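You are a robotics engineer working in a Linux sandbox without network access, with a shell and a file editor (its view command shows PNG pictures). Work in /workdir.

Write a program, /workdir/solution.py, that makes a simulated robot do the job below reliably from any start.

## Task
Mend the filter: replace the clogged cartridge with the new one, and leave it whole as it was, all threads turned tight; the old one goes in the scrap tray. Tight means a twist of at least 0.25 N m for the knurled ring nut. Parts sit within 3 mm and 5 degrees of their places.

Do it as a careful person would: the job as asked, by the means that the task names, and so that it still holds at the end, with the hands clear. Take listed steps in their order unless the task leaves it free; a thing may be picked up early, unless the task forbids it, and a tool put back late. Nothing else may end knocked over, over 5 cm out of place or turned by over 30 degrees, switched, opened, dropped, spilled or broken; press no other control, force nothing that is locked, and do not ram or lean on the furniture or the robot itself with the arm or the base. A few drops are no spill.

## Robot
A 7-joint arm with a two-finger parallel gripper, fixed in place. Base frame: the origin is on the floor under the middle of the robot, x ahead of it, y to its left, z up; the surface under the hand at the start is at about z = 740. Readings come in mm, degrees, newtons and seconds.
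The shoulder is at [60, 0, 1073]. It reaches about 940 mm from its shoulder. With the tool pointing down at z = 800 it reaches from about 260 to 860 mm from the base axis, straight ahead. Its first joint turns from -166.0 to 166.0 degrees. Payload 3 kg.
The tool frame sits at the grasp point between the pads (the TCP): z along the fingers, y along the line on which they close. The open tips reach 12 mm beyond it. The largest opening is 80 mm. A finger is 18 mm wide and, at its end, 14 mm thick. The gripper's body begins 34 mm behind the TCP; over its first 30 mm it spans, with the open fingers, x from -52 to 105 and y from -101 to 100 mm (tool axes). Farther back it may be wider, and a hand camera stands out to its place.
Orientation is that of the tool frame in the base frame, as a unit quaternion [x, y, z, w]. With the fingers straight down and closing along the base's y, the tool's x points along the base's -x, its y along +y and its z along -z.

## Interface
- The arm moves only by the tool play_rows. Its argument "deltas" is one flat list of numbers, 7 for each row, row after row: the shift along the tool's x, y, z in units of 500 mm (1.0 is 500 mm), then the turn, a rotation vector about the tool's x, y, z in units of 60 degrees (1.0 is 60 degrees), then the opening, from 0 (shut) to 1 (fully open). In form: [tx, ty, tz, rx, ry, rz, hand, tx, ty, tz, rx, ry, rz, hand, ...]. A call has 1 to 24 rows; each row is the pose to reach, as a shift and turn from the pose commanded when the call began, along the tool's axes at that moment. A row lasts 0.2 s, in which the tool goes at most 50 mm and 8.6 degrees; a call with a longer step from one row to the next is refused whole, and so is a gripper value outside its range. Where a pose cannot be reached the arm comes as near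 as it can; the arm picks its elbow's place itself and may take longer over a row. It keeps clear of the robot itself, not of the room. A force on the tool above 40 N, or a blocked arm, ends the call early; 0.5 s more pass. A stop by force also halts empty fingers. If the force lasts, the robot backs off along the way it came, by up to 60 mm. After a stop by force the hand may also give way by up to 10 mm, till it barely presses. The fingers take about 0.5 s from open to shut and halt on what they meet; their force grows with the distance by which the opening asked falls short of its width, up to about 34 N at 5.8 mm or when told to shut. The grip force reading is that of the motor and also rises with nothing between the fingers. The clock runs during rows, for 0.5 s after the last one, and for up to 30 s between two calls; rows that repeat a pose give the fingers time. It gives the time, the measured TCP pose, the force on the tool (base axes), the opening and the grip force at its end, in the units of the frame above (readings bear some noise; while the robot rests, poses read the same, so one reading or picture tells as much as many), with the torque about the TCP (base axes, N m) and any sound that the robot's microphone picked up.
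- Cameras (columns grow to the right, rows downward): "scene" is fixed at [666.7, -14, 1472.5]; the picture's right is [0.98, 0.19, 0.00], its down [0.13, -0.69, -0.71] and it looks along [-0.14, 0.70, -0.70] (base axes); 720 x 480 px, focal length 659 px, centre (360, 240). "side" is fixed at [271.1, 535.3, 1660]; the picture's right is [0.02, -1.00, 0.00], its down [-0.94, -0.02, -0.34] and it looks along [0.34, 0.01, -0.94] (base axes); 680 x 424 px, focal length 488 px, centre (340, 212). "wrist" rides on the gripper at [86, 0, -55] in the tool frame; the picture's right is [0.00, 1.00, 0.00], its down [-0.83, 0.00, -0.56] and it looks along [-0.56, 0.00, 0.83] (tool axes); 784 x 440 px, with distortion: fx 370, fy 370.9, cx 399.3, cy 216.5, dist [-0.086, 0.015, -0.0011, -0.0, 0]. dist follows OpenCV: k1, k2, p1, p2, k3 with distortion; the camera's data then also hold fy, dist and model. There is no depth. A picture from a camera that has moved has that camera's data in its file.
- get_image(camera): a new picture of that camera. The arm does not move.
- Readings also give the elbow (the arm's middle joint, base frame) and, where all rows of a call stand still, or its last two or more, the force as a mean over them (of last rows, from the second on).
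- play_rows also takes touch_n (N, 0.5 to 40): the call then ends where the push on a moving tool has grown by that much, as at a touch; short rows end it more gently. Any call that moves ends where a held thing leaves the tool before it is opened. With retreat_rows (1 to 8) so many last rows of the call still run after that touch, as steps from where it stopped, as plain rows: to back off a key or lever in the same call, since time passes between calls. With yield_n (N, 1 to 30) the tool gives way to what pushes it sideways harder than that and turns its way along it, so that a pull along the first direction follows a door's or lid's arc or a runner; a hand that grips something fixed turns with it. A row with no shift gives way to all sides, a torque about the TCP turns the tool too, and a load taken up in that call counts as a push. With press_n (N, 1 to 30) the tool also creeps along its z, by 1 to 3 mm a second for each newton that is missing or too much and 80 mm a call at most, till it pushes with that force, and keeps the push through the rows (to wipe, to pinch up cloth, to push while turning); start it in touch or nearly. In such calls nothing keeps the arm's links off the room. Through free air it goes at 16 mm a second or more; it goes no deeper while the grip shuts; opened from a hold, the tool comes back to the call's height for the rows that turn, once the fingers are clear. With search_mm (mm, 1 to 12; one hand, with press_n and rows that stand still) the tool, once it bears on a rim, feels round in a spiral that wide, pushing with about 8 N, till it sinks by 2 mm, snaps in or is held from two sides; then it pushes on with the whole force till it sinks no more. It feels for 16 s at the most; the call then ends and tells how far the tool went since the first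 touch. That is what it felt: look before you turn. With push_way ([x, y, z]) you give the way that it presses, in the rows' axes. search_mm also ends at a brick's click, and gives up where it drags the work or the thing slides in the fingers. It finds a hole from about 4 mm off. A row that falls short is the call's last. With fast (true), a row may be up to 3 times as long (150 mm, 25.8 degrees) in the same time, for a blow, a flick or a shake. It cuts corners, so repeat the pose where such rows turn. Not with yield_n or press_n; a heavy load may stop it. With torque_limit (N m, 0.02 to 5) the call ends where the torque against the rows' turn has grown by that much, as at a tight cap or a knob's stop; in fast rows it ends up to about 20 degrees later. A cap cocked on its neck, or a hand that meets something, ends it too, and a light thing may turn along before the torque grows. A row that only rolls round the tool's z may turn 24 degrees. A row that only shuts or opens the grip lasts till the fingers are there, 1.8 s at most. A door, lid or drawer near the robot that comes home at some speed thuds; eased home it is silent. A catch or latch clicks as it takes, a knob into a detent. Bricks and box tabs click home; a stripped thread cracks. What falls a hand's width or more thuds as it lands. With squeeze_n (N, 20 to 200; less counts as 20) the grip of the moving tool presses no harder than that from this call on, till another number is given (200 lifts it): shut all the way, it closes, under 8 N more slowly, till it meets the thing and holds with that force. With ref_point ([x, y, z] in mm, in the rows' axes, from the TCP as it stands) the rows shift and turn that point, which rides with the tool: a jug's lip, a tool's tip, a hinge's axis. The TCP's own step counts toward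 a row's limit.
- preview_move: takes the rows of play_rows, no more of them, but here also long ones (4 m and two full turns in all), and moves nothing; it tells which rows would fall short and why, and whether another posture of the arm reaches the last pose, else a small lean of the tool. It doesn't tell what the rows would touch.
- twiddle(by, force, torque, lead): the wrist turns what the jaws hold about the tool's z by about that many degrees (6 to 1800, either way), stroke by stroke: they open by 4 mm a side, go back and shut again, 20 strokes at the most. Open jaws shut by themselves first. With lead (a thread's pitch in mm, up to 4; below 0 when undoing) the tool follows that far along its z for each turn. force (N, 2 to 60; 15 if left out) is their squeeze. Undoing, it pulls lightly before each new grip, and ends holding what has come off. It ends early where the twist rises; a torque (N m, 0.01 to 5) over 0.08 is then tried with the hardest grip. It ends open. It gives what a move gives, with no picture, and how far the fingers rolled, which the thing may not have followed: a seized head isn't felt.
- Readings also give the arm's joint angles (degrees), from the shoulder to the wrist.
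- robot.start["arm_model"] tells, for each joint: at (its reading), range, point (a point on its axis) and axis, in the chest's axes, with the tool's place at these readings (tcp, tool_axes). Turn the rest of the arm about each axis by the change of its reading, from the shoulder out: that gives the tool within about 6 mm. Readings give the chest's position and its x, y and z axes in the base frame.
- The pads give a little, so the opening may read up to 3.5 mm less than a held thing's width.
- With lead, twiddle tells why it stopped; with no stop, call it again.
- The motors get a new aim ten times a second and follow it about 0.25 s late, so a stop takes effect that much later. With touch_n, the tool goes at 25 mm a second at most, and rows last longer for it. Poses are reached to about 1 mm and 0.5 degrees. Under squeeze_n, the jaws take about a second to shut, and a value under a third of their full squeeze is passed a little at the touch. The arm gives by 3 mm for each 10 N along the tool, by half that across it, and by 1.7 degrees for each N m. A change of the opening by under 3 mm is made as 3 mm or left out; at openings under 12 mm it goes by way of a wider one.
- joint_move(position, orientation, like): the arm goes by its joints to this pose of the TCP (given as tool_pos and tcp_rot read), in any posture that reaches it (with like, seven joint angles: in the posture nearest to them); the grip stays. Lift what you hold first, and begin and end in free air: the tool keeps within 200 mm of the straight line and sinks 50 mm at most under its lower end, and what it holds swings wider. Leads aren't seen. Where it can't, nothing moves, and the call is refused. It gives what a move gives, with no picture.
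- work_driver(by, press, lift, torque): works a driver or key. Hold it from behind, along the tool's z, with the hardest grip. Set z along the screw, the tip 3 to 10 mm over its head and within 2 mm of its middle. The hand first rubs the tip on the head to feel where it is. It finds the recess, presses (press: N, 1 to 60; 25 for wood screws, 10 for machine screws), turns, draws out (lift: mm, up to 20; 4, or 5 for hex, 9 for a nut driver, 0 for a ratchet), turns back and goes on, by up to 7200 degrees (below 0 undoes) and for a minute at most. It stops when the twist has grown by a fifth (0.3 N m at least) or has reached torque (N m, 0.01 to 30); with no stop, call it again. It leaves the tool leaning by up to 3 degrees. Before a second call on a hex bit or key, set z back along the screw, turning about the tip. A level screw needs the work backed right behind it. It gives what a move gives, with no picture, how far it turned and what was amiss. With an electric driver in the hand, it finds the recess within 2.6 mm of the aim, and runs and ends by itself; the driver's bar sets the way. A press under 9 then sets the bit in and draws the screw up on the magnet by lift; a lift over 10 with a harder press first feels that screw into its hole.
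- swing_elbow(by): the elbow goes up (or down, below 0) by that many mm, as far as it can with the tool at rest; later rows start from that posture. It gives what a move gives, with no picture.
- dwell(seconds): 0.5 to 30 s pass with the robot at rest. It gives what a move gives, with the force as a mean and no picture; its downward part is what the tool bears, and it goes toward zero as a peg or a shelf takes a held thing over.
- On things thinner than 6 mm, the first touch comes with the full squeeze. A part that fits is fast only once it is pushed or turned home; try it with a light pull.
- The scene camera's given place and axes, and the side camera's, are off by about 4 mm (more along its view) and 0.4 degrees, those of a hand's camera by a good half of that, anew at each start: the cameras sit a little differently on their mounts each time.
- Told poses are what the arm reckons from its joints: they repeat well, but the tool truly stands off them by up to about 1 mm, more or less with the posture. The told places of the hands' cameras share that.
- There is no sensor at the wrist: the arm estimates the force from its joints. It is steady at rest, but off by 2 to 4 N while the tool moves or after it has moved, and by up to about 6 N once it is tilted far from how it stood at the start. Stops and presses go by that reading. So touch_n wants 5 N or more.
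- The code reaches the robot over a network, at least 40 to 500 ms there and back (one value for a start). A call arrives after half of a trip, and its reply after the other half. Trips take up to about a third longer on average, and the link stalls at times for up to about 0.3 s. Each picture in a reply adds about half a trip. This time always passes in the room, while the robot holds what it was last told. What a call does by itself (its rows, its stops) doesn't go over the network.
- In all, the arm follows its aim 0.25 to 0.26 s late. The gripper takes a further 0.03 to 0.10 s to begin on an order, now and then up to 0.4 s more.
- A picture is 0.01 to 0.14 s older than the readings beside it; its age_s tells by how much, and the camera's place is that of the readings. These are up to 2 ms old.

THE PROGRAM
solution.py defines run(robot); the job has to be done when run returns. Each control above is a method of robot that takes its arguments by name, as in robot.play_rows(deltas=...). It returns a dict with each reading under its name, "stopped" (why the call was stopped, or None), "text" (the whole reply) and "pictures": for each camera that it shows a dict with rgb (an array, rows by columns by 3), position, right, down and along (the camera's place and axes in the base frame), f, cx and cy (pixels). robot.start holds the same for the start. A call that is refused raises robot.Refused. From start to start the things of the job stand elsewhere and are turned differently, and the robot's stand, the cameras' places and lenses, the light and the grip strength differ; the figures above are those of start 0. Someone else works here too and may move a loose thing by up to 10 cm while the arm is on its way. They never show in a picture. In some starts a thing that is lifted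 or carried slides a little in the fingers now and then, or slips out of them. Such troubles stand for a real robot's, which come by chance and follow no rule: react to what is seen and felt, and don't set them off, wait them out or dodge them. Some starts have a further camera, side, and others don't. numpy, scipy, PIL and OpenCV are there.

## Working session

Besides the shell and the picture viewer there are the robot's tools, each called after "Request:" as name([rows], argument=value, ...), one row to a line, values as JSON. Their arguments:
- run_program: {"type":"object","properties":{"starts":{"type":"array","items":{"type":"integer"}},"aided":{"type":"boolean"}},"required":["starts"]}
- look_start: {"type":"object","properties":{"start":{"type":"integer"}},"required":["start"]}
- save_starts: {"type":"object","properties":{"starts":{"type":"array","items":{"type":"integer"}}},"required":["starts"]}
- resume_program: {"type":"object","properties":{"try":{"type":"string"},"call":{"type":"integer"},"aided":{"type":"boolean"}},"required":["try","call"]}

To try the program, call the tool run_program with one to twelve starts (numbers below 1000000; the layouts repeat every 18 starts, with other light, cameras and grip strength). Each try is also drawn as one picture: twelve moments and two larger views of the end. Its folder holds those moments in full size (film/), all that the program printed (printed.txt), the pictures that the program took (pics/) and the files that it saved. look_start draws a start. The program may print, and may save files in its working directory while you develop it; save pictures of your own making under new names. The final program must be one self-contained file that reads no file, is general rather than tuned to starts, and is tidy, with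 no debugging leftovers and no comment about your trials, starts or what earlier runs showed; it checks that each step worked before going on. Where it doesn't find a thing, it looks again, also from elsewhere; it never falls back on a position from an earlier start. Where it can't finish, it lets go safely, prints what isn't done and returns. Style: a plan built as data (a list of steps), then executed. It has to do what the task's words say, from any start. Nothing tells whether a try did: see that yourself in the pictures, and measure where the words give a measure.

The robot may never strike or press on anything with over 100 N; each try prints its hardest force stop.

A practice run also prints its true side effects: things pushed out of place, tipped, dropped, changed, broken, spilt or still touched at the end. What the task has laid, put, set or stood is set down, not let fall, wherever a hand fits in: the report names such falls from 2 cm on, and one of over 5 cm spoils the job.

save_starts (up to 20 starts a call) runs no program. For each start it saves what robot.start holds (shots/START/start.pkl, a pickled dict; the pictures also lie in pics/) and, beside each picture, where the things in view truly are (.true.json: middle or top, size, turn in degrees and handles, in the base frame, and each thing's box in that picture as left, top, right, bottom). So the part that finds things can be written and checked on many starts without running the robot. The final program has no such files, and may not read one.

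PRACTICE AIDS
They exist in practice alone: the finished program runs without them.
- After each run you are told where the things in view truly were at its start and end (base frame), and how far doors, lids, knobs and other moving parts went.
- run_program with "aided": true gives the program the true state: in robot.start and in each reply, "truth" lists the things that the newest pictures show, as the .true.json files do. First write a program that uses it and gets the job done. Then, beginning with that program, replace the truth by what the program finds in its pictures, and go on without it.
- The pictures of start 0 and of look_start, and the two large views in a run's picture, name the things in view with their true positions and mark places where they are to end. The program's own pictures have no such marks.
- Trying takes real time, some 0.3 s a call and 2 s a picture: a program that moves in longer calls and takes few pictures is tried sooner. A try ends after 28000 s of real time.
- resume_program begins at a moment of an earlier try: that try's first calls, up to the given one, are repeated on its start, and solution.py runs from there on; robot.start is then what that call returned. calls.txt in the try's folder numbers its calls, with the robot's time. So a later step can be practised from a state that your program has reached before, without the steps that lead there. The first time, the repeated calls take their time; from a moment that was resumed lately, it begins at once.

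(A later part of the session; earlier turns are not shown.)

```bash
cd /workdir && cat src/50_find.py
```

```text
# ---------------------------------------------------------------- finding things

def on_leaflet(*spots):
    """From (across, up the sheet) to the leaflet's own axes."""
    lean = np.radians(LEAFLET_LEAN)
    return np.array([(across, up * np.sin(lean), up * np.cos(lean)) for across, up in spots])


PART_COLOURS = {"old": ["dark"], "new": ["gold"], "dome": ["gold", "amber"]}
PLATE_SOLID, TRAY_SOLID = block(*PLATE), block(*TRAY)
LEAFLET_PRINTS = [on_leaflet((70, 26), (192, 26), (192, 98), (70, 98)),
                  on_leaflet((-62, 45), (-15, 78), (60, 45), (27, 15)),
                  on_leaflet((-197, 203), (-150, 236), (-75, 200), (-110, 170))]


def at_work_place(point):
    return 280.0 < np.hypot(point[0], point[1]) < 1100.0


def total_match(tallies, fixture, solids):
    return sum(tally.match(fixture.world(solid)) for solid in solids for tally in tallies)


def near_end(view, part):
    """How far along a part the end is that faces the camera."""
    return part.height if (view.place - part.middle) @ part.axis > 0.0 else 0.0


def part_tallies(view, kind, ignoring=()):
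    return [Tally(view, colour, ignoring) for colour in PART_COLOURS[kind]]


def part_match(part, tallies):
    """How well one picture bears a part out."""
    if part.kind == "old":
        return tallies[0].match(part.rings((0.0, part.height), part.radius))
    if part.kind == "new":
        cap = np.clip(near_end(tallies[0].view, part), 2.0, part.height - 2.0)
        return tallies[0].match(part.rings((2.0, part.height - 2.0), part.radius), part.rings([cap], part.radius))
    nut = part.rings((0.0, NUT_HEIGHT), NUT_RADIUS)
    opening = part.rings([min(near_end(tallies[0].view, part), NUT_HEIGHT)], part.radius)
    whole = np.vstack([nut, part.rings([part.height - 10.0], part.radius), part.rings([part.height], 12.0)])
    return 0.5 * (tallies[0].match(nut, opening) + tallies[1].match(whole))


def find_fixture(score, centres, bench):
    """The best score and place for something that rests on the bench near one of the centres."""
    spots = {(20.0 * round(centre[0] / 20.0), 20.0 * round(centre[1] / 20.0)) for centre in centres if at_work_place(centre)}
    return best_fit(lambda x, y, yaw: Fixture(np.array([x, y, bench]), yaw), score,
                    [(x, y, yaw) for x, y in spots for yaw in range(0, 180, 30)], (16.0, 16.0, 12.0), 6)


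def find_tray(views, plate, known):
    """The best score and place for the tray; a known place stands unless another fits clearly better."""
    tallies = [Tally(view, "red", [plate.world(block(146.0, 20.0, 30.0))]) for view in views]
    centres = [centre for tally in tallies for centre in tally.patches(plate.foot[2] + TRAY[2] / 2.0)]
    score, tray = find_fixture(lambda box: total_match(tallies, box, [TRAY_SOLID]), centres, plate.foot[2])
    NOTE('trayfit', round(score, 2), known and round(total_match(tallies, known, [TRAY_SOLID]), 2))
    return score, known if known and total_match(tallies, known, [TRAY_SOLID]) > 0.75 * score else tray


def filter_matches(views):
    """A function that tells how well the pictures bear out the plate, and the dome, of a whole filter."""
    plates, domes = [Tally(view, "green") for view in views], [part_tallies(view, "dome") for view in views]

    def matches(plate):
        dome = Part("dome", plate.foot + SEAT * UP)
        return total_match(plates, plate, [PLATE_SOLID]), sum(part_match(dome, tallies) for tallies in domes)

    return matches


def shows_filter(views, plate):
    """Whether the pictures show the whole filter there, give or take the cameras' errors."""
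    matches = filter_matches(views)
    _, near = best_fit(lambda x, y: Fixture(plate.world([x, y, 0.0]), plate.yaw),
                       lambda box: sum(matches(box)) - apart(box.foot, plate.foot) / 200.0, [(0.0, 0.0)], (3.0, 3.0))
    plate_match, dome_match = matches(near)
    NOTE('shows', plate_match / len(views), dome_match / len(views))
    return plate_match > 0.12 * len(views) and dome_match > 0.24 * len(views)


def find_whole_filter(views):
    matches = filter_matches(views)
    centres = [centre for view in views for colour, height in (("gold", NUT_TIGHT), ("green", PLATE[2]))
               for centre in Tally(view, colour).patches(ROUGH_BENCH + height)]
    return find_fixture(lambda plate: sum(matches(plate)), centres, ROUGH_BENCH)


def refine_filter(views, plate):
    """Fits the plate's height too, and turns its y axis away from the robot."""
    tallies = [Tally(view, "green") for view in views]
    yaw = plate.yaw + (180.0 if heading(plate.yaw + 90.0) @ plate.foot < 0.0 else 0.0)
    return best_fit(lambda x, y, z, turn: Fixture(np.array([x, y, z]), turn),
                    lambda box: total_match(tallies, box, [PLATE_SOLID]), [(*plate.foot, yaw)], (4.0, 4.0, 8.0, 4.0))[1]


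def camera_offset(views, plate):
    """How far the hand's camera sits off its told place, from views of the filter at its felt place."""
    tallies = [Tally(view, "green") for view in views]

    def score(offset):
        for view in views:
            view.shift_camera(offset)
        return total_match(tallies, plate, [PLATE_SOLID]) - 2e-4 * offset @ offset

    return climb(score, np.zeros(3), (2.0, 2.0, 2.0), 4)[1]


def find_leaflet(views, plate):
    """The best score and place for the leaflet that leans behind the filter, known by its green prints."""
    tallies = [Tally(view, "green", [plate.world(PLATE_SOLID)]) for view in views]
    seeds = [(*(plate.local(centre) - level_axes(turn) @ middle)[:2], turn)
             for middle in np.mean(LEAFLET_PRINTS, axis=1) for tally in tallies
             for centre in tally.patches(plate.foot[2] + middle[2]) for turn in (-24.0, -8.0, 8.0, 24.0)]
    return best_fit(lambda x, y, turn: Fixture(plate.world([x, y, 0.0]), plate.yaw + turn),
                    lambda leaflet: total_match(tallies, leaflet, LEAFLET_PRINTS),
                    [seed for seed in seeds if 40.0 < seed[1] < 450.0 and abs(seed[0]) < 400.0], (12.0, 12.0, 6.0))


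class PartFinder:
    """Looks for one part in some pictures: on the filter, standing, or lying on its side."""

    def __init__(self, views, kind, room):
        self.kind, self.room = kind, room
        others = [part.skin() for other, part in room.parts.items() if {kind, other} == {"new", "dome"}]
        self.tallies = [part_tallies(view, kind, others) for view in views]

    def score(self, part):
        return sum(part_match(part, tallies) for tallies in self.tallies)

    def standing(self, x, y):
        seated = apart((x, y), self.room.filter.foot) < 8.0
        return Part(self.kind, np.array([x, y, self.room.bench + SEAT]) if seated else self.room.floor(x, y))

    def lying(self, x, y, yaw):
        height, slope = (25.5, -9.0) if self.kind == "dome" else (CARTRIDGE_RADIUS, 0.0)
        return self.leaning(x, y, self.room.floor(x, y)[2] + height, yaw, slope)

    def leaning(self, x, y, z, yaw, slope):
        axis = np.cos(np.radians(slope)) * heading(yaw) + np.sin(np.radians(slope)) * UP
        return Part(self.kind, np.zeros(3)).centred(np.array([x, y, z]), axis)

    def possible(self, part):
        """Whether the part is near the work, and not inside the filter or the leaflet."""
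        core = part.rings(np.linspace(8.0, part.height - 8.0, 3), 4.0)
        free = self.room.on_filter(part) or self.room.distance(core, ("tray", *NAMES)).min() > 0.0
        return free and at_work_place(part.foot) and apart(part.foot, self.room.filter.foot) < 500.0

    def find(self, ruled_out=(), may_lean=False):
        """The best score and the part."""
        def score(part):
            allowed = self.possible(part) and all(apart(part.middle, spot) > 30.0 for spot in ruled_out)
            return self.score(part) if allowed else -1.0

        spots = [centre[:2] for tallies in self.tallies for tally in tallies for centre in tally.patches(self.room.bench + 20.0)
                 if apart(centre, self.room.filter.foot) < 500.0]
        if self.kind in self.room.parts:
            spots.append(self.room.parts[self.kind].middle[:2])
        turns = range(0, 360 if self.kind == "dome" else 180, 45)
        fits = [best_fit(self.standing, score, [self.room.filter.foot[:2]], (2.0, 2.0)),
                best_fit(self.standing, score, spots, (8.0, 8.0)),
                best_fit(self.lying, score, [(*spot, yaw) for spot in spots for yaw in turns], (8.0, 8.0, 16.0))]
        NOTE('finder', self.kind, len(self.tallies), *['| %.2f %s %d' % (f[0], f[1].middle.round(1), bearing(f[1].axis)) for f in fits if f[1]])
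        value, part = max(fits, key=lambda fit: fit[0])
        if may_lean and value > 0.0:
            seeds = [(*part.middle + lift * UP, yaw, slope) for lift in (0.0, 12.0, 30.0)
                     for yaw in range(0, 360, 45) for slope in (0.0, 35.0, 70.0)]
            better, leaning = best_fit(self.leaning, score, seeds, (6.0, 6.0, 6.0, 16.0, 16.0))
            NOTE('finder leaning %.2f' % better, leaning.middle.round(1), leaning.axis.round(2))
            if better > 1.15 * value and self.room.distance(leaning.skin(), ("bench", self.kind)).min() < 6.0:
                return better, leaning
        return value, part


def shows_hole(view, part):
    """Whether the end of a cartridge that faces the camera is the open one."""
    face = np.vstack([ring(part.along(near_end(view, part)), part.axis, radius) for radius in (1.0, 3.0, 5.0, 7.0, 9.0)])
    light = sample(view.share["light"], view.project(face)[None])
    NOTE('hole', np.percentile(light, [10, 80]))
    return np.percentile(light, 10) < 0.5 * np.percentile(light, 80)
```

```bash
cd /workdir && cat src/60_hand.py
```

```text
# ---------------------------------------------------------------- looking, taking and putting

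HOVER, LOOKOUT = 125.0, 310.0
MOST_STRETCH = 785.0
FINGER_ROOM = 24.0
MOST_SLIDE = 18.0
WRIST_TURNS = range(-105, 196, 15)
GRIP_TILTS = (0.0, 25.0, 47.0, -31.0, -43.0)


class Worker:
    """Finds, takes and puts the loose things, and knows where they are."""

    def __init__(self, robot):
        self.robot, self.arm, self.room = robot, Arm(robot), Room()
        self.offsets = {camera: np.zeros(3) for camera in CAMERAS(robot)}
        self.fixed_cameras = [camera for camera in self.offsets if camera != "wrist"]
        self.held = None
        self.astray = set()

    # Moving

    def skin(self):
        """Points on the hand and on what it holds, also where that would be if it slid down."""
        points = [hand_skin(self.arm.width)]
        if self.held:
            points += [self.held.skin(), self.held.skin() - MOST_SLIDE * self.arm.aim_axes[2]]
        return np.vstack(points)

    def way_to(self, goal, *onward):
        """A clear way that the arm can go, if need be turning the hand nearer to the robot; or None."""
        arm, skin = self.arm, self.skin()
        near = arm.shoulder + 520.0 * heading(arm.radial(goal))
        near[2] = goal[2]
        for stops in ([goal], [hand_pose(near, *arm.aim[3:]), hand_pose(near, *goal[3:]), goal]):
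            way = [pose for start, end in zip([arm.aim, *stops], stops) for pose in self.room.route(start, end, skin)]
            if arm.reaches([*way, *onward]):
                return way
        NOTE('no way', goal.round())
        return None

    def travel(self, goal, way=None):
        way = way or self.way_to(goal)
        if way is None:
            raise Trouble("the arm has no way to a pose")
        self.arm.move(way, step=20.0 if self.held else 35.0)
        self.arm.resync()

    def first_reachable(self, poses, height):
        """The first pose that the arm can come down to, with the way to that height above it."""
        for pose in islice(poses, 16):
            way = self.way_to(raised(pose, height), pose)
            if way:
                return pose, way
        return None, None

    def rise(self):
        """Takes the hand straight up, clear of everything."""
        arm = self.arm
        height = max(self.room.lowest(arm.aim, self.skin(), 12.0), arm.aim[2] if self.held else self.room.bench + HOVER)
        if height > arm.aim[2]:
            arm.move([raised(arm.aim, height - arm.aim[2])], step=10.0 if self.held else 25.0)
        if not self.held:
            arm.raise_elbow()

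    def step_back(self):
        """Takes the empty hand to a high place in front of the filter, in the plain posture."""
        arm, point = self.arm, self.room.filter.world([0.0, -130.0, LOOKOUT])
        way = self.way_to(arm.plain(point))
        if way:
            self.travel(way[-1], way)
            arm.raise_elbow()
        else:
            arm.follow([raised(arm.aim, point[2] - arm.aim[2])])
            arm.take_plain_posture(point)

    # Looking

    def look(self, *cameras):
        arm, views = self.arm, []
        solids = arm.solids()
        held = [self.held.in_room(arm.place, arm.axes).skin()] if self.held else []
        for camera in cameras:
            reply = self.robot.get_image(camera=camera)
            SAVE(arm, reply, camera, 'look')
            picture = reply["pictures"][camera]
            views.append(View(picture, (solids[:4] if camera == "wrist" else solids) + held))
            views[-1].shift_camera(self.offsets[camera])
        return views

    def look_around(self):
        return self.look("wrist", *self.fixed_cameras)

    def look_from(self, point, yaw, back=0.0):
        """A wrist picture of a point, with the camera on the side that yaw names."""
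        for distance in np.arange(back, back + 300.0, 20.0):
            pose = hand_pose(point + distance * heading(yaw), yaw)
            pose[2] = max(self.room.bench + HOVER, point[2] + 75.0, self.room.lowest(pose, self.skin(), 22.0))
            if self.arm.stretch(pose) < MOST_STRETCH - 30.0:
                break
        self.travel(pose)
        return self.look("wrist")

    def look_closely(self, point):
        """Two wrist pictures of a point from different sides."""
        plain = self.arm.plain(point)[3]
        yaws = sorted((plain - 35.0, plain + 45.0), key=lambda yaw: abs(yaw - self.arm.aim[3]))
        return [view for yaw in yaws for view in self.look_from(point, yaw)]

    def lookouts(self):
        """Pictures of the whole work place, from one place after the other."""
        for across, ahead in ((0.0, -120.0), (220.0, -120.0), (-220.0, -120.0), (0.0, -230.0)):
            way = self.way_to(self.arm.plain(self.room.filter.world([across, ahead, LOOKOUT])))
            if way:
                self.travel(way[-1], way)
                yield self.look_around()

    def see_tray(self, views):
        room = self.room
        score, tray = find_tray(views, room.filter, room.tray)
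        NOTE('tray', round(score, 2), tray and tray.foot.round(1))
        if score > 0.4:
            room.tray = tray
        return score > 0.4

    def see_surroundings(self, views, but=None):
        """Takes note of things that have been moved."""
        room = self.room
        self.see_tray(views)
        score, leaflet = find_leaflet(views, room.filter)
        NOTE('leaflet', round(score, 2), leaflet and leaflet.foot.round(1))
        if score > 0.6:
            room.leaflet = leaflet
        for kind in ("new", "dome"):
            known = room.parts.get(kind)
            if kind == but or (self.held and self.held.kind == kind) or (known and room.on_filter(known)):
                continue
            score, part = PartFinder(views, kind, room).find()
            if score > 0.6 and not room.on_filter(part) and not (known and apart(part.middle, known.middle) < 20.0):
                room.parts[kind] = part

    def inspect(self, kind, point):
        """The part as it shows from close by, if it is at or near that point."""
        for _ in range(3):
            views = self.look_closely(point)
            score, part = PartFinder(views, kind, self.room).find(may_lean=True)
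            if score < 0.3:
                break
            if score > 0.7 and apart(part.middle, point) < 40.0:
                self.see_surroundings(views + self.look(*self.fixed_cameras), but=kind)
                return part
            point = part.middle
        return None

    def locate(self, kind):
        """Where a part is now: where it was, or else wherever a wider search shows it."""
        room = self.room
        part = room.parts.get(kind)
        if part and room.on_filter(part) and kind not in self.astray:
            return part
        self.arm.set_opening(80.0)
        part, ruled_out, lookouts = part and self.inspect(kind, part.middle), [], self.lookouts()
        while part is None:
            views = next(lookouts, None)
            if views is None:
                raise Trouble(f"{NAMES[kind]} is nowhere to be seen")
            score, guess = PartFinder(views, kind, room).find(ruled_out)
            if score > 0.3:
                room.parts[kind] = guess
                part = self.inspect(kind, guess.middle)
                ruled_out.append(guess.middle)
        if room.on_filter(part):
            part = Part(kind, room.on_axis(SEAT))
        room.parts[kind] = part
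        self.astray.discard(kind)
        return part

    def locate_tray(self):
        if self.see_tray(self.look_around()) or any(self.see_tray(views) for views in self.lookouts()):
            return self.room.tray
        raise Trouble("the scrap tray is nowhere to be seen")

    def tell_ends(self, part):
        """Turns the record of a lying cartridge so that its foot is the open end."""
        plain = self.arm.plain(part.middle)[3]
        yaw = plain + (bearing(part.axis) - plain + 80.0) % 180.0 - 80.0
        view, = self.look_from(part.middle, yaw, 70.0)
        if shows_hole(view, part) == (near_end(view, part) > 0.0):
            part.foot, part.axis = part.along(part.height), -part.axis

    # Feeling

    def feel_top(self, point, reach):
        """The height of what lies under the shut fingertips, within reach of a point; or None."""
        arm = self.arm
        pose = raised(hand_pose(point, arm.aim[3]), FINGER_TIP)
        self.travel(raised(pose, reach + 16.0))
        arm.set_opening(0.0)
        touched = not arm.follow([raised(pose, reach)], step=5.0, touch_n=6.0) or not arm.follow(
            between(arm.aim, raised(pose, -reach), 1.5, 7.0), touch_n=6.0)
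        height = arm.place[2] - FINGER_TIP
        arm.move([raised(arm.aim, 25.0)])
        return height if touched else None

    def open_round(self, width):
        self.arm.set_opening(min(80.0, width + FINGER_ROOM))

    def come_down(self, pose, part):
        """Lowers the open fingers round a part, if it is still there."""
        arm = self.arm
        if not self.room.on_filter(part):
            finder = PartFinder(self.look("wrist"), part.kind, self.room)
            NOTE('still', round(finder.score(part), 2))
            if finder.score(part) < max(0.03, 0.4 * finder.find()[0]):
                raise Trouble(f"{NAMES[part.kind]} is no longer where it was")
        self.open_round(part.width(hand_axes(pose)[:, 1]))
        arm.move([raised(pose, min(45.0, arm.aim[2] - pose[2]))], step=15.0)
        if not arm.follow([pose], touch_n=8.0) and arm.place[2] - pose[2] > 6.0:
            self.astray.add(part.kind)
            raise Trouble(f"the fingers met something above {NAMES[part.kind]}")

    def pinch(self, part):
        """Shuts the fingers on a part. Gives the way they closed along, and where they met on it."""
        arm = self.arm
        width = part.width(arm.axes[:, 1])
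        arm.play(arm.shutting(arm.aim, width))
        if not -4.0 < arm.width - width < 3.0:
            self.astray.add(part.kind)
            raise Trouble(f"the fingers did not get hold of {NAMES[part.kind]}")
        return arm.axes[:2, 1], arm.axes[:2, 1] @ arm.place[:2]

    def pinch_crosswise(self, part, first, second):
        """Grips an upright part from two sides in turn. Gives where its axis then is."""
        arm = self.arm
        self.come_down(first, part)
        lines = [self.pinch(part)]
        self.open_round(arm.width)
        arm.move([second])
        lines.append(self.pinch(part))
        ways, places = zip(*lines)
        return np.linalg.solve(ways, places)

    # Taking

    def roomy(self, poses, kind, width, margin, cost=None):
        """The poses with room for the hand round a part of that width, the most convenient first."""
        skin, rated = hand_skin(min(80.0, width + FINGER_ROOM)), []
        for pose in poses:
            if self.arm.stretch(pose) < MOST_STRETCH:
                gap = self.room.clearance(pose, skin, (kind,), (0.0, 25.0, 50.0, 80.0))
                if gap > margin:
                    rated.append(((cost(pose) if cost else 0.0) - min(gap, 15.0), pose))
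        return [pose for _, pose in sorted(rated, key=lambda pair: pair[0])]

    def grips(self, part, turns):
        """Poses round a part, turned so far from its length, in which the hand's body stays off it."""
        arm = self.arm
        if abs(part.axis[2]) > 0.9:
            points, yaws = [part.grip_point], arm.plain(part.middle)[3] + np.array(WRIST_TURNS)
        else:
            points = [point + lift * UP for point in (part.middle, part.grip_point)[:2 if 0.0 in turns else 1] for lift in (3.0, 7.0)]
            yaws = [arm.unwound(part.middle, bearing(part.axis) + flip + turn) for flip in (0.0, 180.0) for turn in turns]
        poses = [hand_pose(*choice) for choice in product(points, yaws, GRIP_TILTS)]
        return [pose for pose in poses if part.distance(PALM @ hand_axes(pose).T + pose[:3]).min() > 2.0]

    def lift(self, part):
        """Takes note of how the gripped part sits in the hand, and lifts it clear."""
        arm = self.arm
        held = part.in_hand(arm.place, arm.axes)
        self.held = held.centred(held.middle * [1, 0, 1], held.axis * ([0, 1, 0] if abs(held.axis[1]) > 0.7 else [1, 0, 1]))
        self.room.parts.pop(part.kind, None)
        arm.move([raised(arm.aim, 15.0)], step=5.0, touch_n=15.0)
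        self.rise()

    def take(self, part, to_stand=False, best_tilt=0.0):
        """Takes a part across or else by its ends; with to_stand, if possible so that it can be stood up."""
        def cost(pose):
            held = part.in_hand(pose[:3], hand_axes(pose))
            awkward = abs(pose[4] - best_tilt) + abs(pose[3] - self.arm.plain(pose)[3]) / 20.0 + 80.0 * abs(held.axis[1])
            if to_stand:
                return awkward + (np.linalg.norm(held.grip_point) if held.can_stand else 150.0 + 3.0 * max(0.0, abs(held.level_tilt - 10.0) - 38.0))
            return awkward + np.linalg.norm(held.middle) * (0.0 if part.upright else 1.5)

        ways = [((0.0, 25.0, -25.0), 2.0 * part.radius)]
        if part.kind != "dome" and abs(part.axis[2]) < 0.4:
            ways.append(((90.0,), part.height))
        for margin, (turns, width) in product((4.0 if part.upright else 1.5, -4.0), ways):
            pose, way = self.first_reachable(self.roomy(self.grips(part, turns), part.kind, width, margin, cost), 70.0)
            if way:
                NOTE('take', part.kind, pose.round(1), margin, width)
                self.travel(pose, way)
                self.come_down(pose, part)
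                self.pinch(part)
                self.lift(part)
                return
        raise Trouble(f"the hand cannot get at {NAMES[part.kind]}")

    def crossed_grips(self, part):
        """Pairs of poses at right angles for gripping an upright part from above."""
        plain = self.arm.plain(part.grip_point)
        turns = {turn for turn in WRIST_TURNS if self.roomy([turned(plain, turn)], part.kind, 2.0 * part.radius, 5.0)}
        pairs = [(end + side * 90, end) for end in turns for side in (1, -1)
                 if all(end + side * step in turns for step in range(0, 91, 15))]
        return [(turned(plain, first), turned(plain, second))
                for first, second in sorted(pairs, key=lambda pair: 2 * abs(pair[1]) + abs(pair[0] - 20))]

    def take_centred(self, part):
        """Takes a part upright and in the middle of the hand; one that is ill placed is moved first."""
        for _ in range(4):
            for first, second in self.crossed_grips(part)[:3] if part.upright else []:
                way = self.way_to(raised(first, 70.0), first, second)
                if way:
                    self.travel(first, way)
                    part.foot[:2] = self.pinch_crosswise(part, first, second)
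                    self.lift(part)
                    return
            if part.kind == "new" and not part.upright:
                self.tell_ends(part)
            self.take(part, to_stand=True)
            self.set_aside()
            part = self.locate(part.kind)
        raise Trouble(f"{NAMES[part.kind]} could not be stood up in reach")

    # Putting

    def resting_pose(self, spot, yaw, tilt):
        """The pose in which the held part rests on a spot."""
        part = self.held.in_room(np.zeros(3), hand_axes(hand_pose(spot, yaw, tilt)))
        lowest = part.foot[2] if part.upright else part.skin()[:, 2].min()
        return hand_pose(spot - [*part.middle[:2], lowest], yaw, tilt)

    def free_spots(self):
        """Places on the bench in front of the filter, with how good each is for standing a part."""
        room = self.room
        for across, ahead in product(np.arange(-200.0, 201.0, 25.0), (-105.0, -130.0, -155.0)):
            spot = room.filter.world([across, ahead, 0.0])
            gap = float(room.distance(spot + 10.0 * UP, ("bench",)))
            crowding = sum(max(0.0, 140.0 - apart(spot, part.middle)) for part in room.parts.values() if not room.on_filter(part))
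            if gap > 50.0 and not room.in_tray(spot) and 400.0 < apart(spot, self.arm.shoulder) < 720.0:
                yield spot, (apart(spot, self.arm.place) + crowding) / 10.0 - min(gap, 75.0) / 2.0

    def put_poses(self, spots, tilt, margin):
        """Poses for putting the held part on one of the (spot, cost) pairs, the most convenient first."""
        rated = []
        for spot, cost in spots:
            poses = [self.resting_pose(spot, self.arm.plain(spot)[3] + turn, tilt) for turn in WRIST_TURNS]
            poses = self.roomy(poses, self.held.kind, self.arm.width, margin, lambda pose: abs(pose[3] - self.arm.aim[3]) / 20.0)
            rated += [(cost + 4.0 * rank, pose) for rank, pose in enumerate(poses[::3])]
        return [pose for _, pose in sorted(rated, key=lambda pair: pair[0])]

    def release(self):
        part = self.held.in_room(self.arm.place, self.arm.axes)
        self.open_round(self.arm.width)
        self.held, self.room.parts[part.kind] = None, part
        self.rise()

    def put_down(self, pose):
        """Lowers the held part until it rests, and lets go."""
        arm = self.arm
        arm.follow(between(arm.aim, raised(pose, -12.0), 3.0, 7.0), touch_n=7.0)
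        self.check_hold()
        NOTE('put', self.held.kind, 'dz %.1f' % (arm.place[2] - pose[2]))
        if arm.place[2] - pose[2] > MOST_SLIDE + 5.0:
            raise Trouble(f"{NAMES[self.held.kind]} met something on its way down")
        self.release()

    def check_hold(self):
        if self.arm.width < 2.0 * self.held.radius - 8.0:
            raise Trouble(f"{NAMES[self.held.kind]} slipped out of the fingers")

    def laying_poses(self, spots):
        """Poses for laying the held part on one of the spots, crosswise to the arm, as is best for standing it up."""
        arm, held = self.arm, self.held
        tilt = float(np.clip(held.level_tilt, -31.0, 47.0))
        lie = bearing(hand_axes(hand_pose(UP, 0.0, tilt)) @ held.axis)
        poses = [self.resting_pose(spot, arm.unwound(spot, arm.radial(spot) + side - lie), tilt) for spot, _ in spots for side in (90.0, -90.0)]
        return self.roomy(poses, held.kind, arm.width, 1.5, lambda pose: -min(self.room.distance(pose[:3], ("bench",)), 110.0))

    def set_aside(self):
        """Stands the held part on a free spot, or lays it there if it is gripped that way."""
        spots = sorted(self.free_spots(), key=lambda pair: pair[1])
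        poses = self.put_poses(spots[:10], self.held.upright_tilt, 4.0) if self.held.can_stand else self.laying_poses(spots)
        pose, way = self.first_reachable(poses, MOST_SLIDE + 14.0)
        if pose is None:
            raise Trouble(f"there is no free spot for {NAMES[self.held.kind]}")
        NOTE('aside', pose.round(1))
        self.travel(pose, way)
        self.put_down(pose)

    def let_go(self):
        """Leaves the hand empty and clear after a trouble; what it holds is set down first."""
        arm = self.arm
        self.robot.dwell(seconds=1.5)
        if self.held:
            try:
                self.check_hold()
                self.rise()
                self.set_aside()
            except Trouble:
                if self.held and arm.width > self.held.radius:
                    arm.follow([raised(arm.aim, self.room.bench + FINGER_TIP - arm.aim[2])], touch_n=6.0)
                    self.open_round(arm.width)
        if self.held:
            part = self.held.in_room(arm.place, arm.axes)
            self.room.parts[part.kind] = Part(part.kind, self.room.floor(*part.middle[:2]))
            self.astray.add(part.kind)
            self.held = None
        elif arm.opening == 0.0 and arm.width > 5.0:
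            self.open_round(arm.width - 8.0)
        if self.room.filter:
            with suppress(Trouble):
                self.rise()
            self.step_back()
```

```bash
cd /workdir && cat src/70_job.py; cat src/dev_drop.py src/dev_log.py; cat build.sh final.sh mkdrop.sh
```

```text
# ---------------------------------------------------------------- the job

NUT_TILT, NUT_OPENING = 55.0, 72.0
ARC_STARTS, SPAN = (265.0, 280.0, 250.0), 42.0
FIRM_TWIST, LEAST_TWIST = 0.45, 0.35


class Job(Worker):
    """The steps of the repair. Each can be begun again after a trouble."""

    def __init__(self, robot):
        super().__init__(robot)
        self.undone = 0.0
        self.arcs = deque(ARC_STARTS)

    def go_high(self, point):
        """Goes over a point, above everything that could be on the bench."""
        arm = self.arm
        height = max(arm.aim[2], ROUGH_BENCH + LOOKOUT)
        arm.move([raised(arm.aim, height - arm.aim[2]), arm.plain([point[0], point[1], height] * np.ones(3))], step=35.0)

    def find_filter(self):
        """Finds the filter in any picture, and makes sure of it from right above."""
        arm, room = self.arm, self.room
        views = self.look_around()
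        for sweep in (0.0, -40.0, 40.0, 0.0):
            score, plate = find_whole_filter(views)
            if score > 0.4:
                reach = np.clip(apart(plate.foot, arm.shoulder) - 110.0, 350.0, 650.0)
                self.go_high(arm.shoulder + reach * heading(arm.radial(plate.foot)))
                views = self.look_around() + views
                plate = refine_filter(views, find_whole_filter(views)[1])
                NOTE('filter', plate.foot.round(1), round(plate.yaw, 1))
                if shows_filter(views[:1], plate):
                    plate.foot[2] = max(plate.foot[2], ROUGH_BENCH)
                    room.filter, room.parts = plate, {"dome": Part("dome", plate.foot + SEAT * UP)}
                    self.see_surroundings(views)
                    return
            self.go_high(arm.shoulder + 430.0 * heading(sweep))
            views += self.look_around()
        raise Trouble("the filter is nowhere to be seen")

    def measure_filter(self):
        """Feels for the height and the axis of the dome, and sets the cameras right by them."""
        arm, room = self.arm, self.room
        self.offsets = {camera: np.zeros(3) for camera in self.offsets}
        arm.set_opening(80.0)
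        views = {"wrist": next(self.lookouts())[:1]}
        views.update({camera: self.look(camera) for camera in self.fixed_cameras})
        views["wrist"] += self.look_closely(room.on_axis(SEAT + DOME_HEIGHT - 30.0))
        room.filter = refine_filter(views["wrist"], room.filter)
        NOTE('refined', room.filter.foot.round(1), room.filter.yaw)
        if not shows_filter(views["wrist"], room.filter):
            self.find_filter()
            raise Trouble("the filter looked different from close by")
        top = self.feel_top(room.on_axis(SEAT + DOME_HEIGHT), 14.0)
        if top is None:
            raise Trouble("the dome is not where it showed")
        room.filter.foot[2] = top - SEAT - DOME_HEIGHT
        for _ in range(3):
            dome = room.parts["dome"] = Part("dome", room.on_axis(SEAT))
            plain = arm.plain(dome.grip_point)
            self.travel(raised(turned(plain, 90.0), 50.0))
            room.filter.foot[:2] = self.pinch_crosswise(dome, turned(plain, 90.0), plain)
            self.open_round(arm.width)
            self.rise()
            NOTE('felt', room.filter.foot.round(2))
            if apart(room.filter.foot, dome.foot) < 2.5:
                break
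        else:
            raise Trouble("the dome's axis could not be felt")
        room.parts, room.tray = {kind: Part(kind, room.on_axis(SEAT)) for kind in ("dome", "old")}, None
        self.offsets = {camera: camera_offset(seen, room.filter) for camera, seen in views.items()}
        NOTE('offsets', self.offsets)

    def find_supplies(self):
        """Makes sure of the tray and the new cartridge before the filter is opened."""
        self.see_surroundings(next(self.lookouts()))
        if self.room.tray is None:
            self.locate_tray()
        if "new" not in self.room.parts:
            self.locate("new")

    # The ring nut. The hand swings on an arc on the robot's left of the filter, short enough to keep
    # the wrist bent. A swing of 0 is where an undoing stroke begins.

    def nut_pose(self, swing, up=0.0, back=6.0):
        yaw = self.arm.radial(self.room.filter.foot) + self.arcs[0] + swing
        height = NUT_TIGHT + 3.0 + max(self.undone, -90.0) / 360.0 * PITCH + up
        return hand_pose(self.room.on_axis(height) - back * heading(yaw), yaw, NUT_TILT)

    @property
    def swing(self):
        return self.arm.aim[3] - self.nut_pose(0.0)[3]

    def swing_rows(self, swing, opening, step=8.0, threading=False):
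        """Rows that swing the hand round the dome; while threading, it follows the nut's pitch."""
        angles = np.linspace(self.swing, swing, 1 + max(1, int(np.ceil(abs(swing - self.swing) / step))))[1:]
        return [(self.nut_pose(angle, threading * (angle - self.swing) / 360.0 * PITCH), opening) for angle in angles]

    @contextmanager
    def at_nut(self):
        """Brings the open fingers round the nut, and takes them away again whatever happens."""
        arm = self.arm
        arm.set_opening(NUT_OPENING)
        arm.raise_elbow()
        for _ in ARC_STARTS:
            way = self.way_to(self.nut_pose(0.0, 100.0, 50.0), self.nut_pose(0.0, 25.0, 45.0), self.nut_pose(0.0))
            if way:
                break
            self.arcs.rotate(-1)
        self.travel(self.nut_pose(0.0, 100.0, 50.0), way)
        try:
            arm.move([self.nut_pose(0.0, 25.0, 45.0)], step=20.0)
            arm.resync(0.8)
            arm.move([self.nut_pose(0.0)], touch_n=10.0)
            yield
            self.swing_back(0.0)
        finally:
            fell_short = arm.fell_short
            arm.set_opening(NUT_OPENING)
            arm.follow([self.nut_pose(self.swing, 25.0, 45.0), self.nut_pose(self.swing, 100.0, 50.0)], step=20.0)
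            if fell_short:
                self.arcs.rotate(-1)
        arm.raise_elbow()

    def stroke(self, swing, step=8.0, **options):
        """Grips the nut and turns it to a swing. Tells whether it went all the way."""
        arm, start = self.arm, self.swing
        rows = arm.shutting(self.nut_pose(start), 2.0 * NUT_RADIUS)[-4:] + self.swing_rows(swing, 0.0, step, threading=True)
        whole = arm.play(rows, **options)
        if not 2.0 * NUT_RADIUS - 5.0 < arm.width < 2.0 * NUT_RADIUS + 3.0:
            raise Trouble("the fingers did not get hold of the nut")
        self.undone += self.swing - start
        return whole

    def swing_back(self, swing):
        """Swings the open fingers round the nut, and raises the elbow before the wrist can go straight."""
        arm = self.arm
        here, bend = self.nut_pose(self.swing), arm.wrist_bend
        if not arm.play([(here, arm.opening), (here, NUT_OPENING), *self.swing_rows(swing, NUT_OPENING)]):
            raise Trouble("the hand was stopped on its way round the dome")
        arm.resync(0.25)
        if min(bend, arm.wrist_bend) < 24.0:
            arm.raise_elbow()

    def nut_is_free(self):
        """Pulls lightly on the gripped nut, and tells whether it comes along; if so, it is let go."""
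        arm, here, idle = self.arm, self.nut_pose(self.swing), self.arm.force[2]
        arm.play([(raised(here, 4.0), 0.0)] * 3)
        free = arm.place[2] - here[2] > 2.5 and idle - arm.force[2] < 8.0
        arm.play([(arm.aim, NUT_OPENING) if free else (here, 0.0)] * 2)
        return free

    def clear_the_swing(self):
        """Moves a cartridge away if it is where the hand swings."""
        room, skin = self.room, hand_skin(NUT_OPENING)
        points = np.vstack([skin @ hand_axes(pose).T + pose[:3] for pose in map(self.nut_pose, np.linspace(0.0, SPAN, 6))])
        for kind, part in list(room.parts.items()):
            if not room.on_filter(part) and part.distance(points).min() < 10.0:
                self.take(self.locate(kind))
                self.set_aside()

    def undo_nut(self):
        with self.at_nut():
            while self.undone < 9 * 360.0:
                if not self.stroke(SPAN):
                    raise Trouble("the nut does not turn")
                if self.nut_is_free():
                    NOTE('free', self.undone)
                    return
                self.swing_back(0.0)
        raise Trouble("the nut does not come off its thread")

    def start_thread(self):
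        free_at = self.undone
        for _ in range(12):
            self.swing_back(SPAN)
            self.stroke(0.0, torque_limit=0.7)
            if not self.nut_is_free():
                return
            self.undone = free_at
        raise Trouble("the nut does not take its thread")

    def holds_twist(self, swing):
        """Twists the nut a degree or two at a time, and tells whether it bears a tight one's torque."""
        arm = self.arm
        self.swing_back(swing)
        idle, rises = [], [0.0, 0.0]
        for _ in range(3):
            arm.play(self.swing_rows(self.swing - 3.0, NUT_OPENING, 1.5))
            idle.append(arm.twist)
        while len(rises) < 14 and min(rises[-2:]) < FIRM_TWIST:
            self.stroke(self.swing - (1.5 if rises[-1] < FIRM_TWIST else 0.8), 0.75)
            rises.append(arm.twist - np.mean(idle))
        NOTE('TWIST', idle, np.round(rises[2:], 2), round(self.undone))
        return min(rises[-2:]) >= FIRM_TWIST or np.mean(rises[-4:]) >= LEAST_TWIST

    def tighten_nut(self):
        with self.at_nut():
            self.start_thread()
            while True:
                if self.undone < -2 * 360.0:
                    raise Trouble("the nut does not go tight")
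                near_seat = self.undone < 250.0
                self.swing_back(SPAN)
                whole = self.stroke(0.0, 2.0, torque_limit=0.35) if near_seat else self.stroke(0.0, torque_limit=0.7)
                if (not whole or self.undone < -60.0) and self.holds_twist(SPAN - 3.0) and self.holds_twist(SPAN - 10.0):
                    break
        if self.undone > 400.0:
            self.undo_nut()
            self.astray.add("dome")
            self.fit("dome")
            raise Trouble("the nut went tight before it was all the way down")

    # The parts

    def lift_off_dome(self):
        dome = self.locate("dome")
        if self.room.filter.holds(dome.middle, PLATE, -25.0):
            self.take(dome)
            self.set_aside()
            if self.room.on_filter(self.locate("dome")):
                raise Trouble("the dome is still on the filter")

    def tray_poses(self):
        """Poses for putting the held cartridge in the tray; it leans a little only if the tray is too far for else."""
        spots = [(self.room.tray.world([x, y, TRAY_FLOOR]), (abs(x) + abs(y)) / 3.0) for x, y in product((0.0, 22.0, -22.0), (0.0, 12.0, -12.0))]
        tilt = self.held.upright_tilt if self.held.can_stand else self.held.level_tilt
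        return [pose for lean in (0.0, -18.0, 18.0) for pose in self.put_poses(spots, tilt + lean, 1.5)[:6]]

    def scrap_old(self):
        arm, room = self.arm, self.room
        old = self.locate("old")
        if room.in_tray(old.middle):
            return
        too_far = arm.stretch(arm.plain(self.locate_tray().foot + 45.0 * UP)) - MOST_STRETCH
        self.take(old, best_tilt=0.0 if too_far < 0.0 or not old.upright else -31.0)
        for _ in range(4):
            spot = room.tray.foot
            pose, way = self.first_reachable(self.tray_poses(), 50.0)
            if pose is None:
                raise Trouble("the hand cannot get at the scrap tray")
            self.travel(pose, way)
            if apart(self.locate_tray().foot, spot) < 10.0 and apart(arm.place, pose) < 5.0:
                self.put_down(pose)
                if room.in_tray(self.locate("old").middle):
                    return
                break
        raise Trouble("the clogged cartridge is not in the tray")

    def lower_onto_filter(self, rim):
        """Brings the held part down on the filter's axis; it first meets its mate at the height rim."""
        arm, room, held = self.arm, self.room, self.held
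        seat = room.on_axis(SEAT)
        plain = arm.plain(seat)[3]
        pose = self.resting_pose(seat, np.clip(arm.aim[3], plain - 60.0, plain + 90.0), held.upright_tilt)
        self.travel(raised(pose, room.lowest(pose, self.skin(), 8.0) - pose[2]))
        for height in (25.0, 19.0, 13.0, 8.0):
            if raised(pose, rim - SEAT + height)[2] > arm.aim[2]:
                continue
            if not arm.follow([raised(pose, rim - SEAT + height)], step=4.0, touch_n=6.0):
                break
            NOTE('off', (held.in_room(arm.place, arm.axes).foot - seat).round(2))
            pose[:2] -= 0.7 * (held.in_room(arm.place, arm.axes).foot - seat)[:2]
        else:
            arm.follow([raised(pose, -5.0)], step=1.5, touch_n=6.0)
        self.check_hold()
        NOTE('lowered', held.kind, 'dz %.1f' % (arm.place[2] - pose[2]))
        if arm.place[2] - pose[2] > 13.0:
            arm.play([(arm.aim, 0.0)] * 2, press_n=8.0, search_mm=4.0)
            arm.trust_reading()
            self.check_hold()
            NOTE('SEARCHED', held.kind, 'dz %.1f' % (arm.place[2] - pose[2]))
        if arm.place[2] - pose[2] > 13.0:
            raise Trouble(f"{NAMES[held.kind]} does not go onto the filter")
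        self.release()
        room.parts[held.kind] = Part(held.kind, seat)

    def fit(self, kind):
        """Puts a part on the filter, and feels at its top that it is all the way down."""
        arm, room = self.arm, self.room
        if "old" in room.parts and room.on_filter(room.parts["old"]):
            raise Trouble("the clogged cartridge is still on the filter")
        part = self.locate(kind)
        if not room.on_filter(part):
            self.take_centred(part)
            self.lower_onto_filter(SPIGOT_TOP if kind == "new" else NECK_TOP)
        part = room.parts[kind]
        top, plain = part.along(part.height), arm.plain(part.grip_point)
        for _ in range(3):
            felt = self.feel_top(top, 10.0)
            NOTE('top', kind, felt and round(felt - top[2], 1))
            if felt is None:
                self.astray.add(kind)
                raise Trouble(f"{NAMES[kind]} is not on the filter")
            if felt - top[2] < 1.8:
                return
            self.travel(raised(turned(plain, 90.0), 60.0))
            self.pinch_crosswise(part, raised(turned(plain, 90.0), felt - top[2]), raised(plain, felt - top[2]))
            self.open_round(arm.width)
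            self.rise()
        self.take(part)
        raise Trouble(f"{NAMES[kind]} does not sit all the way down")


@dataclass
class Step:
    """What is to be done, the action for it with its arguments, and whether later steps rest on it."""
    task: str
    action: object
    arguments: tuple = ()
    vital: bool = True


PLAN = [
    Step("find the filter", Job.find_filter),
    Step("measure the filter", Job.measure_filter),
    Step("find the new cartridge and the scrap tray", Job.find_supplies),
    Step("make room for the hand beside the filter", Job.clear_the_swing),
    Step("undo the ring nut", Job.undo_nut),
    Step("set the dome and its nut aside", Job.lift_off_dome),
    Step("put the clogged cartridge in the scrap tray", Job.scrap_old, vital=False),
    Step("fit the new cartridge", Job.fit, ("new",)),
    Step("put the dome and its nut back", Job.fit, ("dome",)),
    Step("keep room for the hand beside the filter", Job.clear_the_swing, vital=False),
    Step("turn the ring nut tight", Job.tighten_nut),
    Step("make sure that the clogged cartridge is in the scrap tray", Job.scrap_old, vital=False),
    Step("take the hand clear", Job.step_back, vital=False),
]
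ATTEMPTS = 5


def attempt(job, step):
    """Tries a step until it works. Gives None, or what went wrong the last time."""
    fault = None
    for _ in range(ATTEMPTS):
        try:
            NOTE('step', step.task)
            step.action(job, *step.arguments)
            return None
        except (Trouble, job.robot.Refused) as trouble:
            fault = trouble
            print(f"Trouble while trying to {step.task}: {trouble}")
            NOTE('trouble', trouble)
        with suppress(Trouble, job.robot.Refused):
            job.let_go()
    return fault


def run(robot):
    job = Job(robot)
    for number, step in enumerate(PLAN):
        fault = attempt(job, step)
        if fault:
            missed = PLAN[number:] if step.vital else [step]
            print(f"Not done: {'; '.join(each.task for each in missed)} ({fault}).")
            if step.vital:
                return


# ---- practice only: lets parts fall on purpose
_rng = np.random.default_rng(int(sum(map(ord, os.getcwd()))) + SEED)
_state = {'job': None, 'left': 0}
_play = Arm.play
def _slipping_play(self, rows, **options):
    job = _state['job']
    if job and job.held and _state['left'] > 0 and not options and all(o == 0.0 for _, o in rows) and len(rows) >= 3 and _rng.random() < min(0.9, len(rows) / 14.0):
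        _state['left'] -= 1
        k = int(_rng.integers(1, min(len(rows), 22)))
        w = min(80.0, self.width + 14.0)
        _play(self, rows[:k] + [(p, w) for p, _ in (rows + rows[-1:] * 2)[k:k + 2]])
        _play(self, [(self.aim, w)] * 3)
        _play(self, [(self.aim, 0.0)] * 3)
        NOTE('DROP', job.held.kind, 'row', k, 'of', len(rows), rows[k][0].round())
        self.reading = dict(self.reading, stopped='injected slip')
        self.trust_reading()
        return False
    return _play(self, rows, **options)
Arm.play = _slipping_play
ATTEMPTS = 7
def run(robot):
    global _rng
    _rng = np.random.default_rng(int(robot.start['pictures']['wrist']['rgb'].sum()) + SEED)
    job = _state['job'] = Job(robot)
    for number, step in enumerate(PLAN):
        if step.action is Job.tighten_nut and SKIP_TIGHTEN:
            continue
        _state['left'] = DROPS if 5 <= number <= 8 else 0
        fault = attempt(job, step)
        if fault:
            print('Not done', step.task, fault)
            if step.vital:
                return
_print = print
def print(*a, **k):
    if not k and ('injected' in str(a[0]) or 'left the tool' in str(a[0])): return
    _print(*a, **k)


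import pickle, os
_LOGF = open('log.txt', 'w')
def LOG(arm, what, pose, options):
    r = arm.reading
    std = ('time','tool_pos','tcp_rot','wrist_force','ft_torque','width','grip_force','joint angles','elbow','chest position','chest axes',"joints allow a turn about the tool's z of",'mean force')
    extra = [l[:160] for l in r['text'].split('\n') if l.split(':')[0] not in std]
    T = {t['name']: t for t in r.get('truth') or []}
    tt = ' '.join('%s%s/%d/%d' % (k, [int(v) for v in T[n]['centre']], T[n]['yaw'], T[n]['tilt']) for k, n in (('N','new cartridge'),('O','clogged cartridge'),('D','filter dome'),('R','knurled ring nut'),('T','scrap tray')) if n in T)
    print('%.1f' % r['time'], what, np.round(pose, 1).tolist(), 'd', np.round(np.array(r['tool_pos']) - pose[:3], 1).tolist(), 'F', r['wrist_force'], 'T', r['ft_torque'], 'w', r['width'], 'g', r['grip_force'], 'q', [int(v) for v in r['joint angles']], options or '', tt, extra or '', file=_LOGF, flush=True)
def NOTE(*a):
    print('#', *a, file=_LOGF, flush=True)
    if a[0] in ('travel stopped','via'): print(*a)
_N = [0]
def SAVE(arm, reply, cam, tag):
    _N[0] += 1
    pickle.dump({'pic': reply['pictures'][cam], 'read': {k: v for k, v in arm.reading.items() if k != 'pictures'}, 'truth': reply.get('truth'), 'cam': cam}, open('p%03d_%s_%s.pkl' % (_N[0], tag, cam), 'wb'))
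    print('# picture', _N[0], tag, cam, file=_LOGF, flush=True)
def CAMERAS(robot):
    return list(robot.start['pictures']) if len(robot.start.get('pictures') or []) > 1 else ['wrist', 'scene', 'side']
#!/bin/bash
cd /workdir
(cat src/10_head.py; echo; echo; echo 'NOTES=[]'; echo 'def NOTE(*a): NOTES.append(a)'; echo 'def LOG(*a): pass';  echo 'def SAVE(*a): pass'; cat src/[2-7]*.py) > lib.py
cat src/10_head.py src/dev_log.py src/[2-7]*.py > dev_solution.py
#!/bin/bash
cd /workdir
cat src/10_head.py src/[2-7]*.py | grep -vE '^\s*(LOG|NOTE|SAVE)\(' | sed 's/CAMERAS(robot)/robot.start["pictures"]/' > final_solution.py
python3 -m py_compile final_solution.py && wc -l final_solution.py
#!/bin/bash
# mkdrop.sh seed drops skip
cd /workdir; ./build.sh; (cat dev_solution.py; echo "SEED, DROPS, SKIP_TIGHTEN = $1, $2, $3"; cat src/dev_drop.py) > solution.py
```

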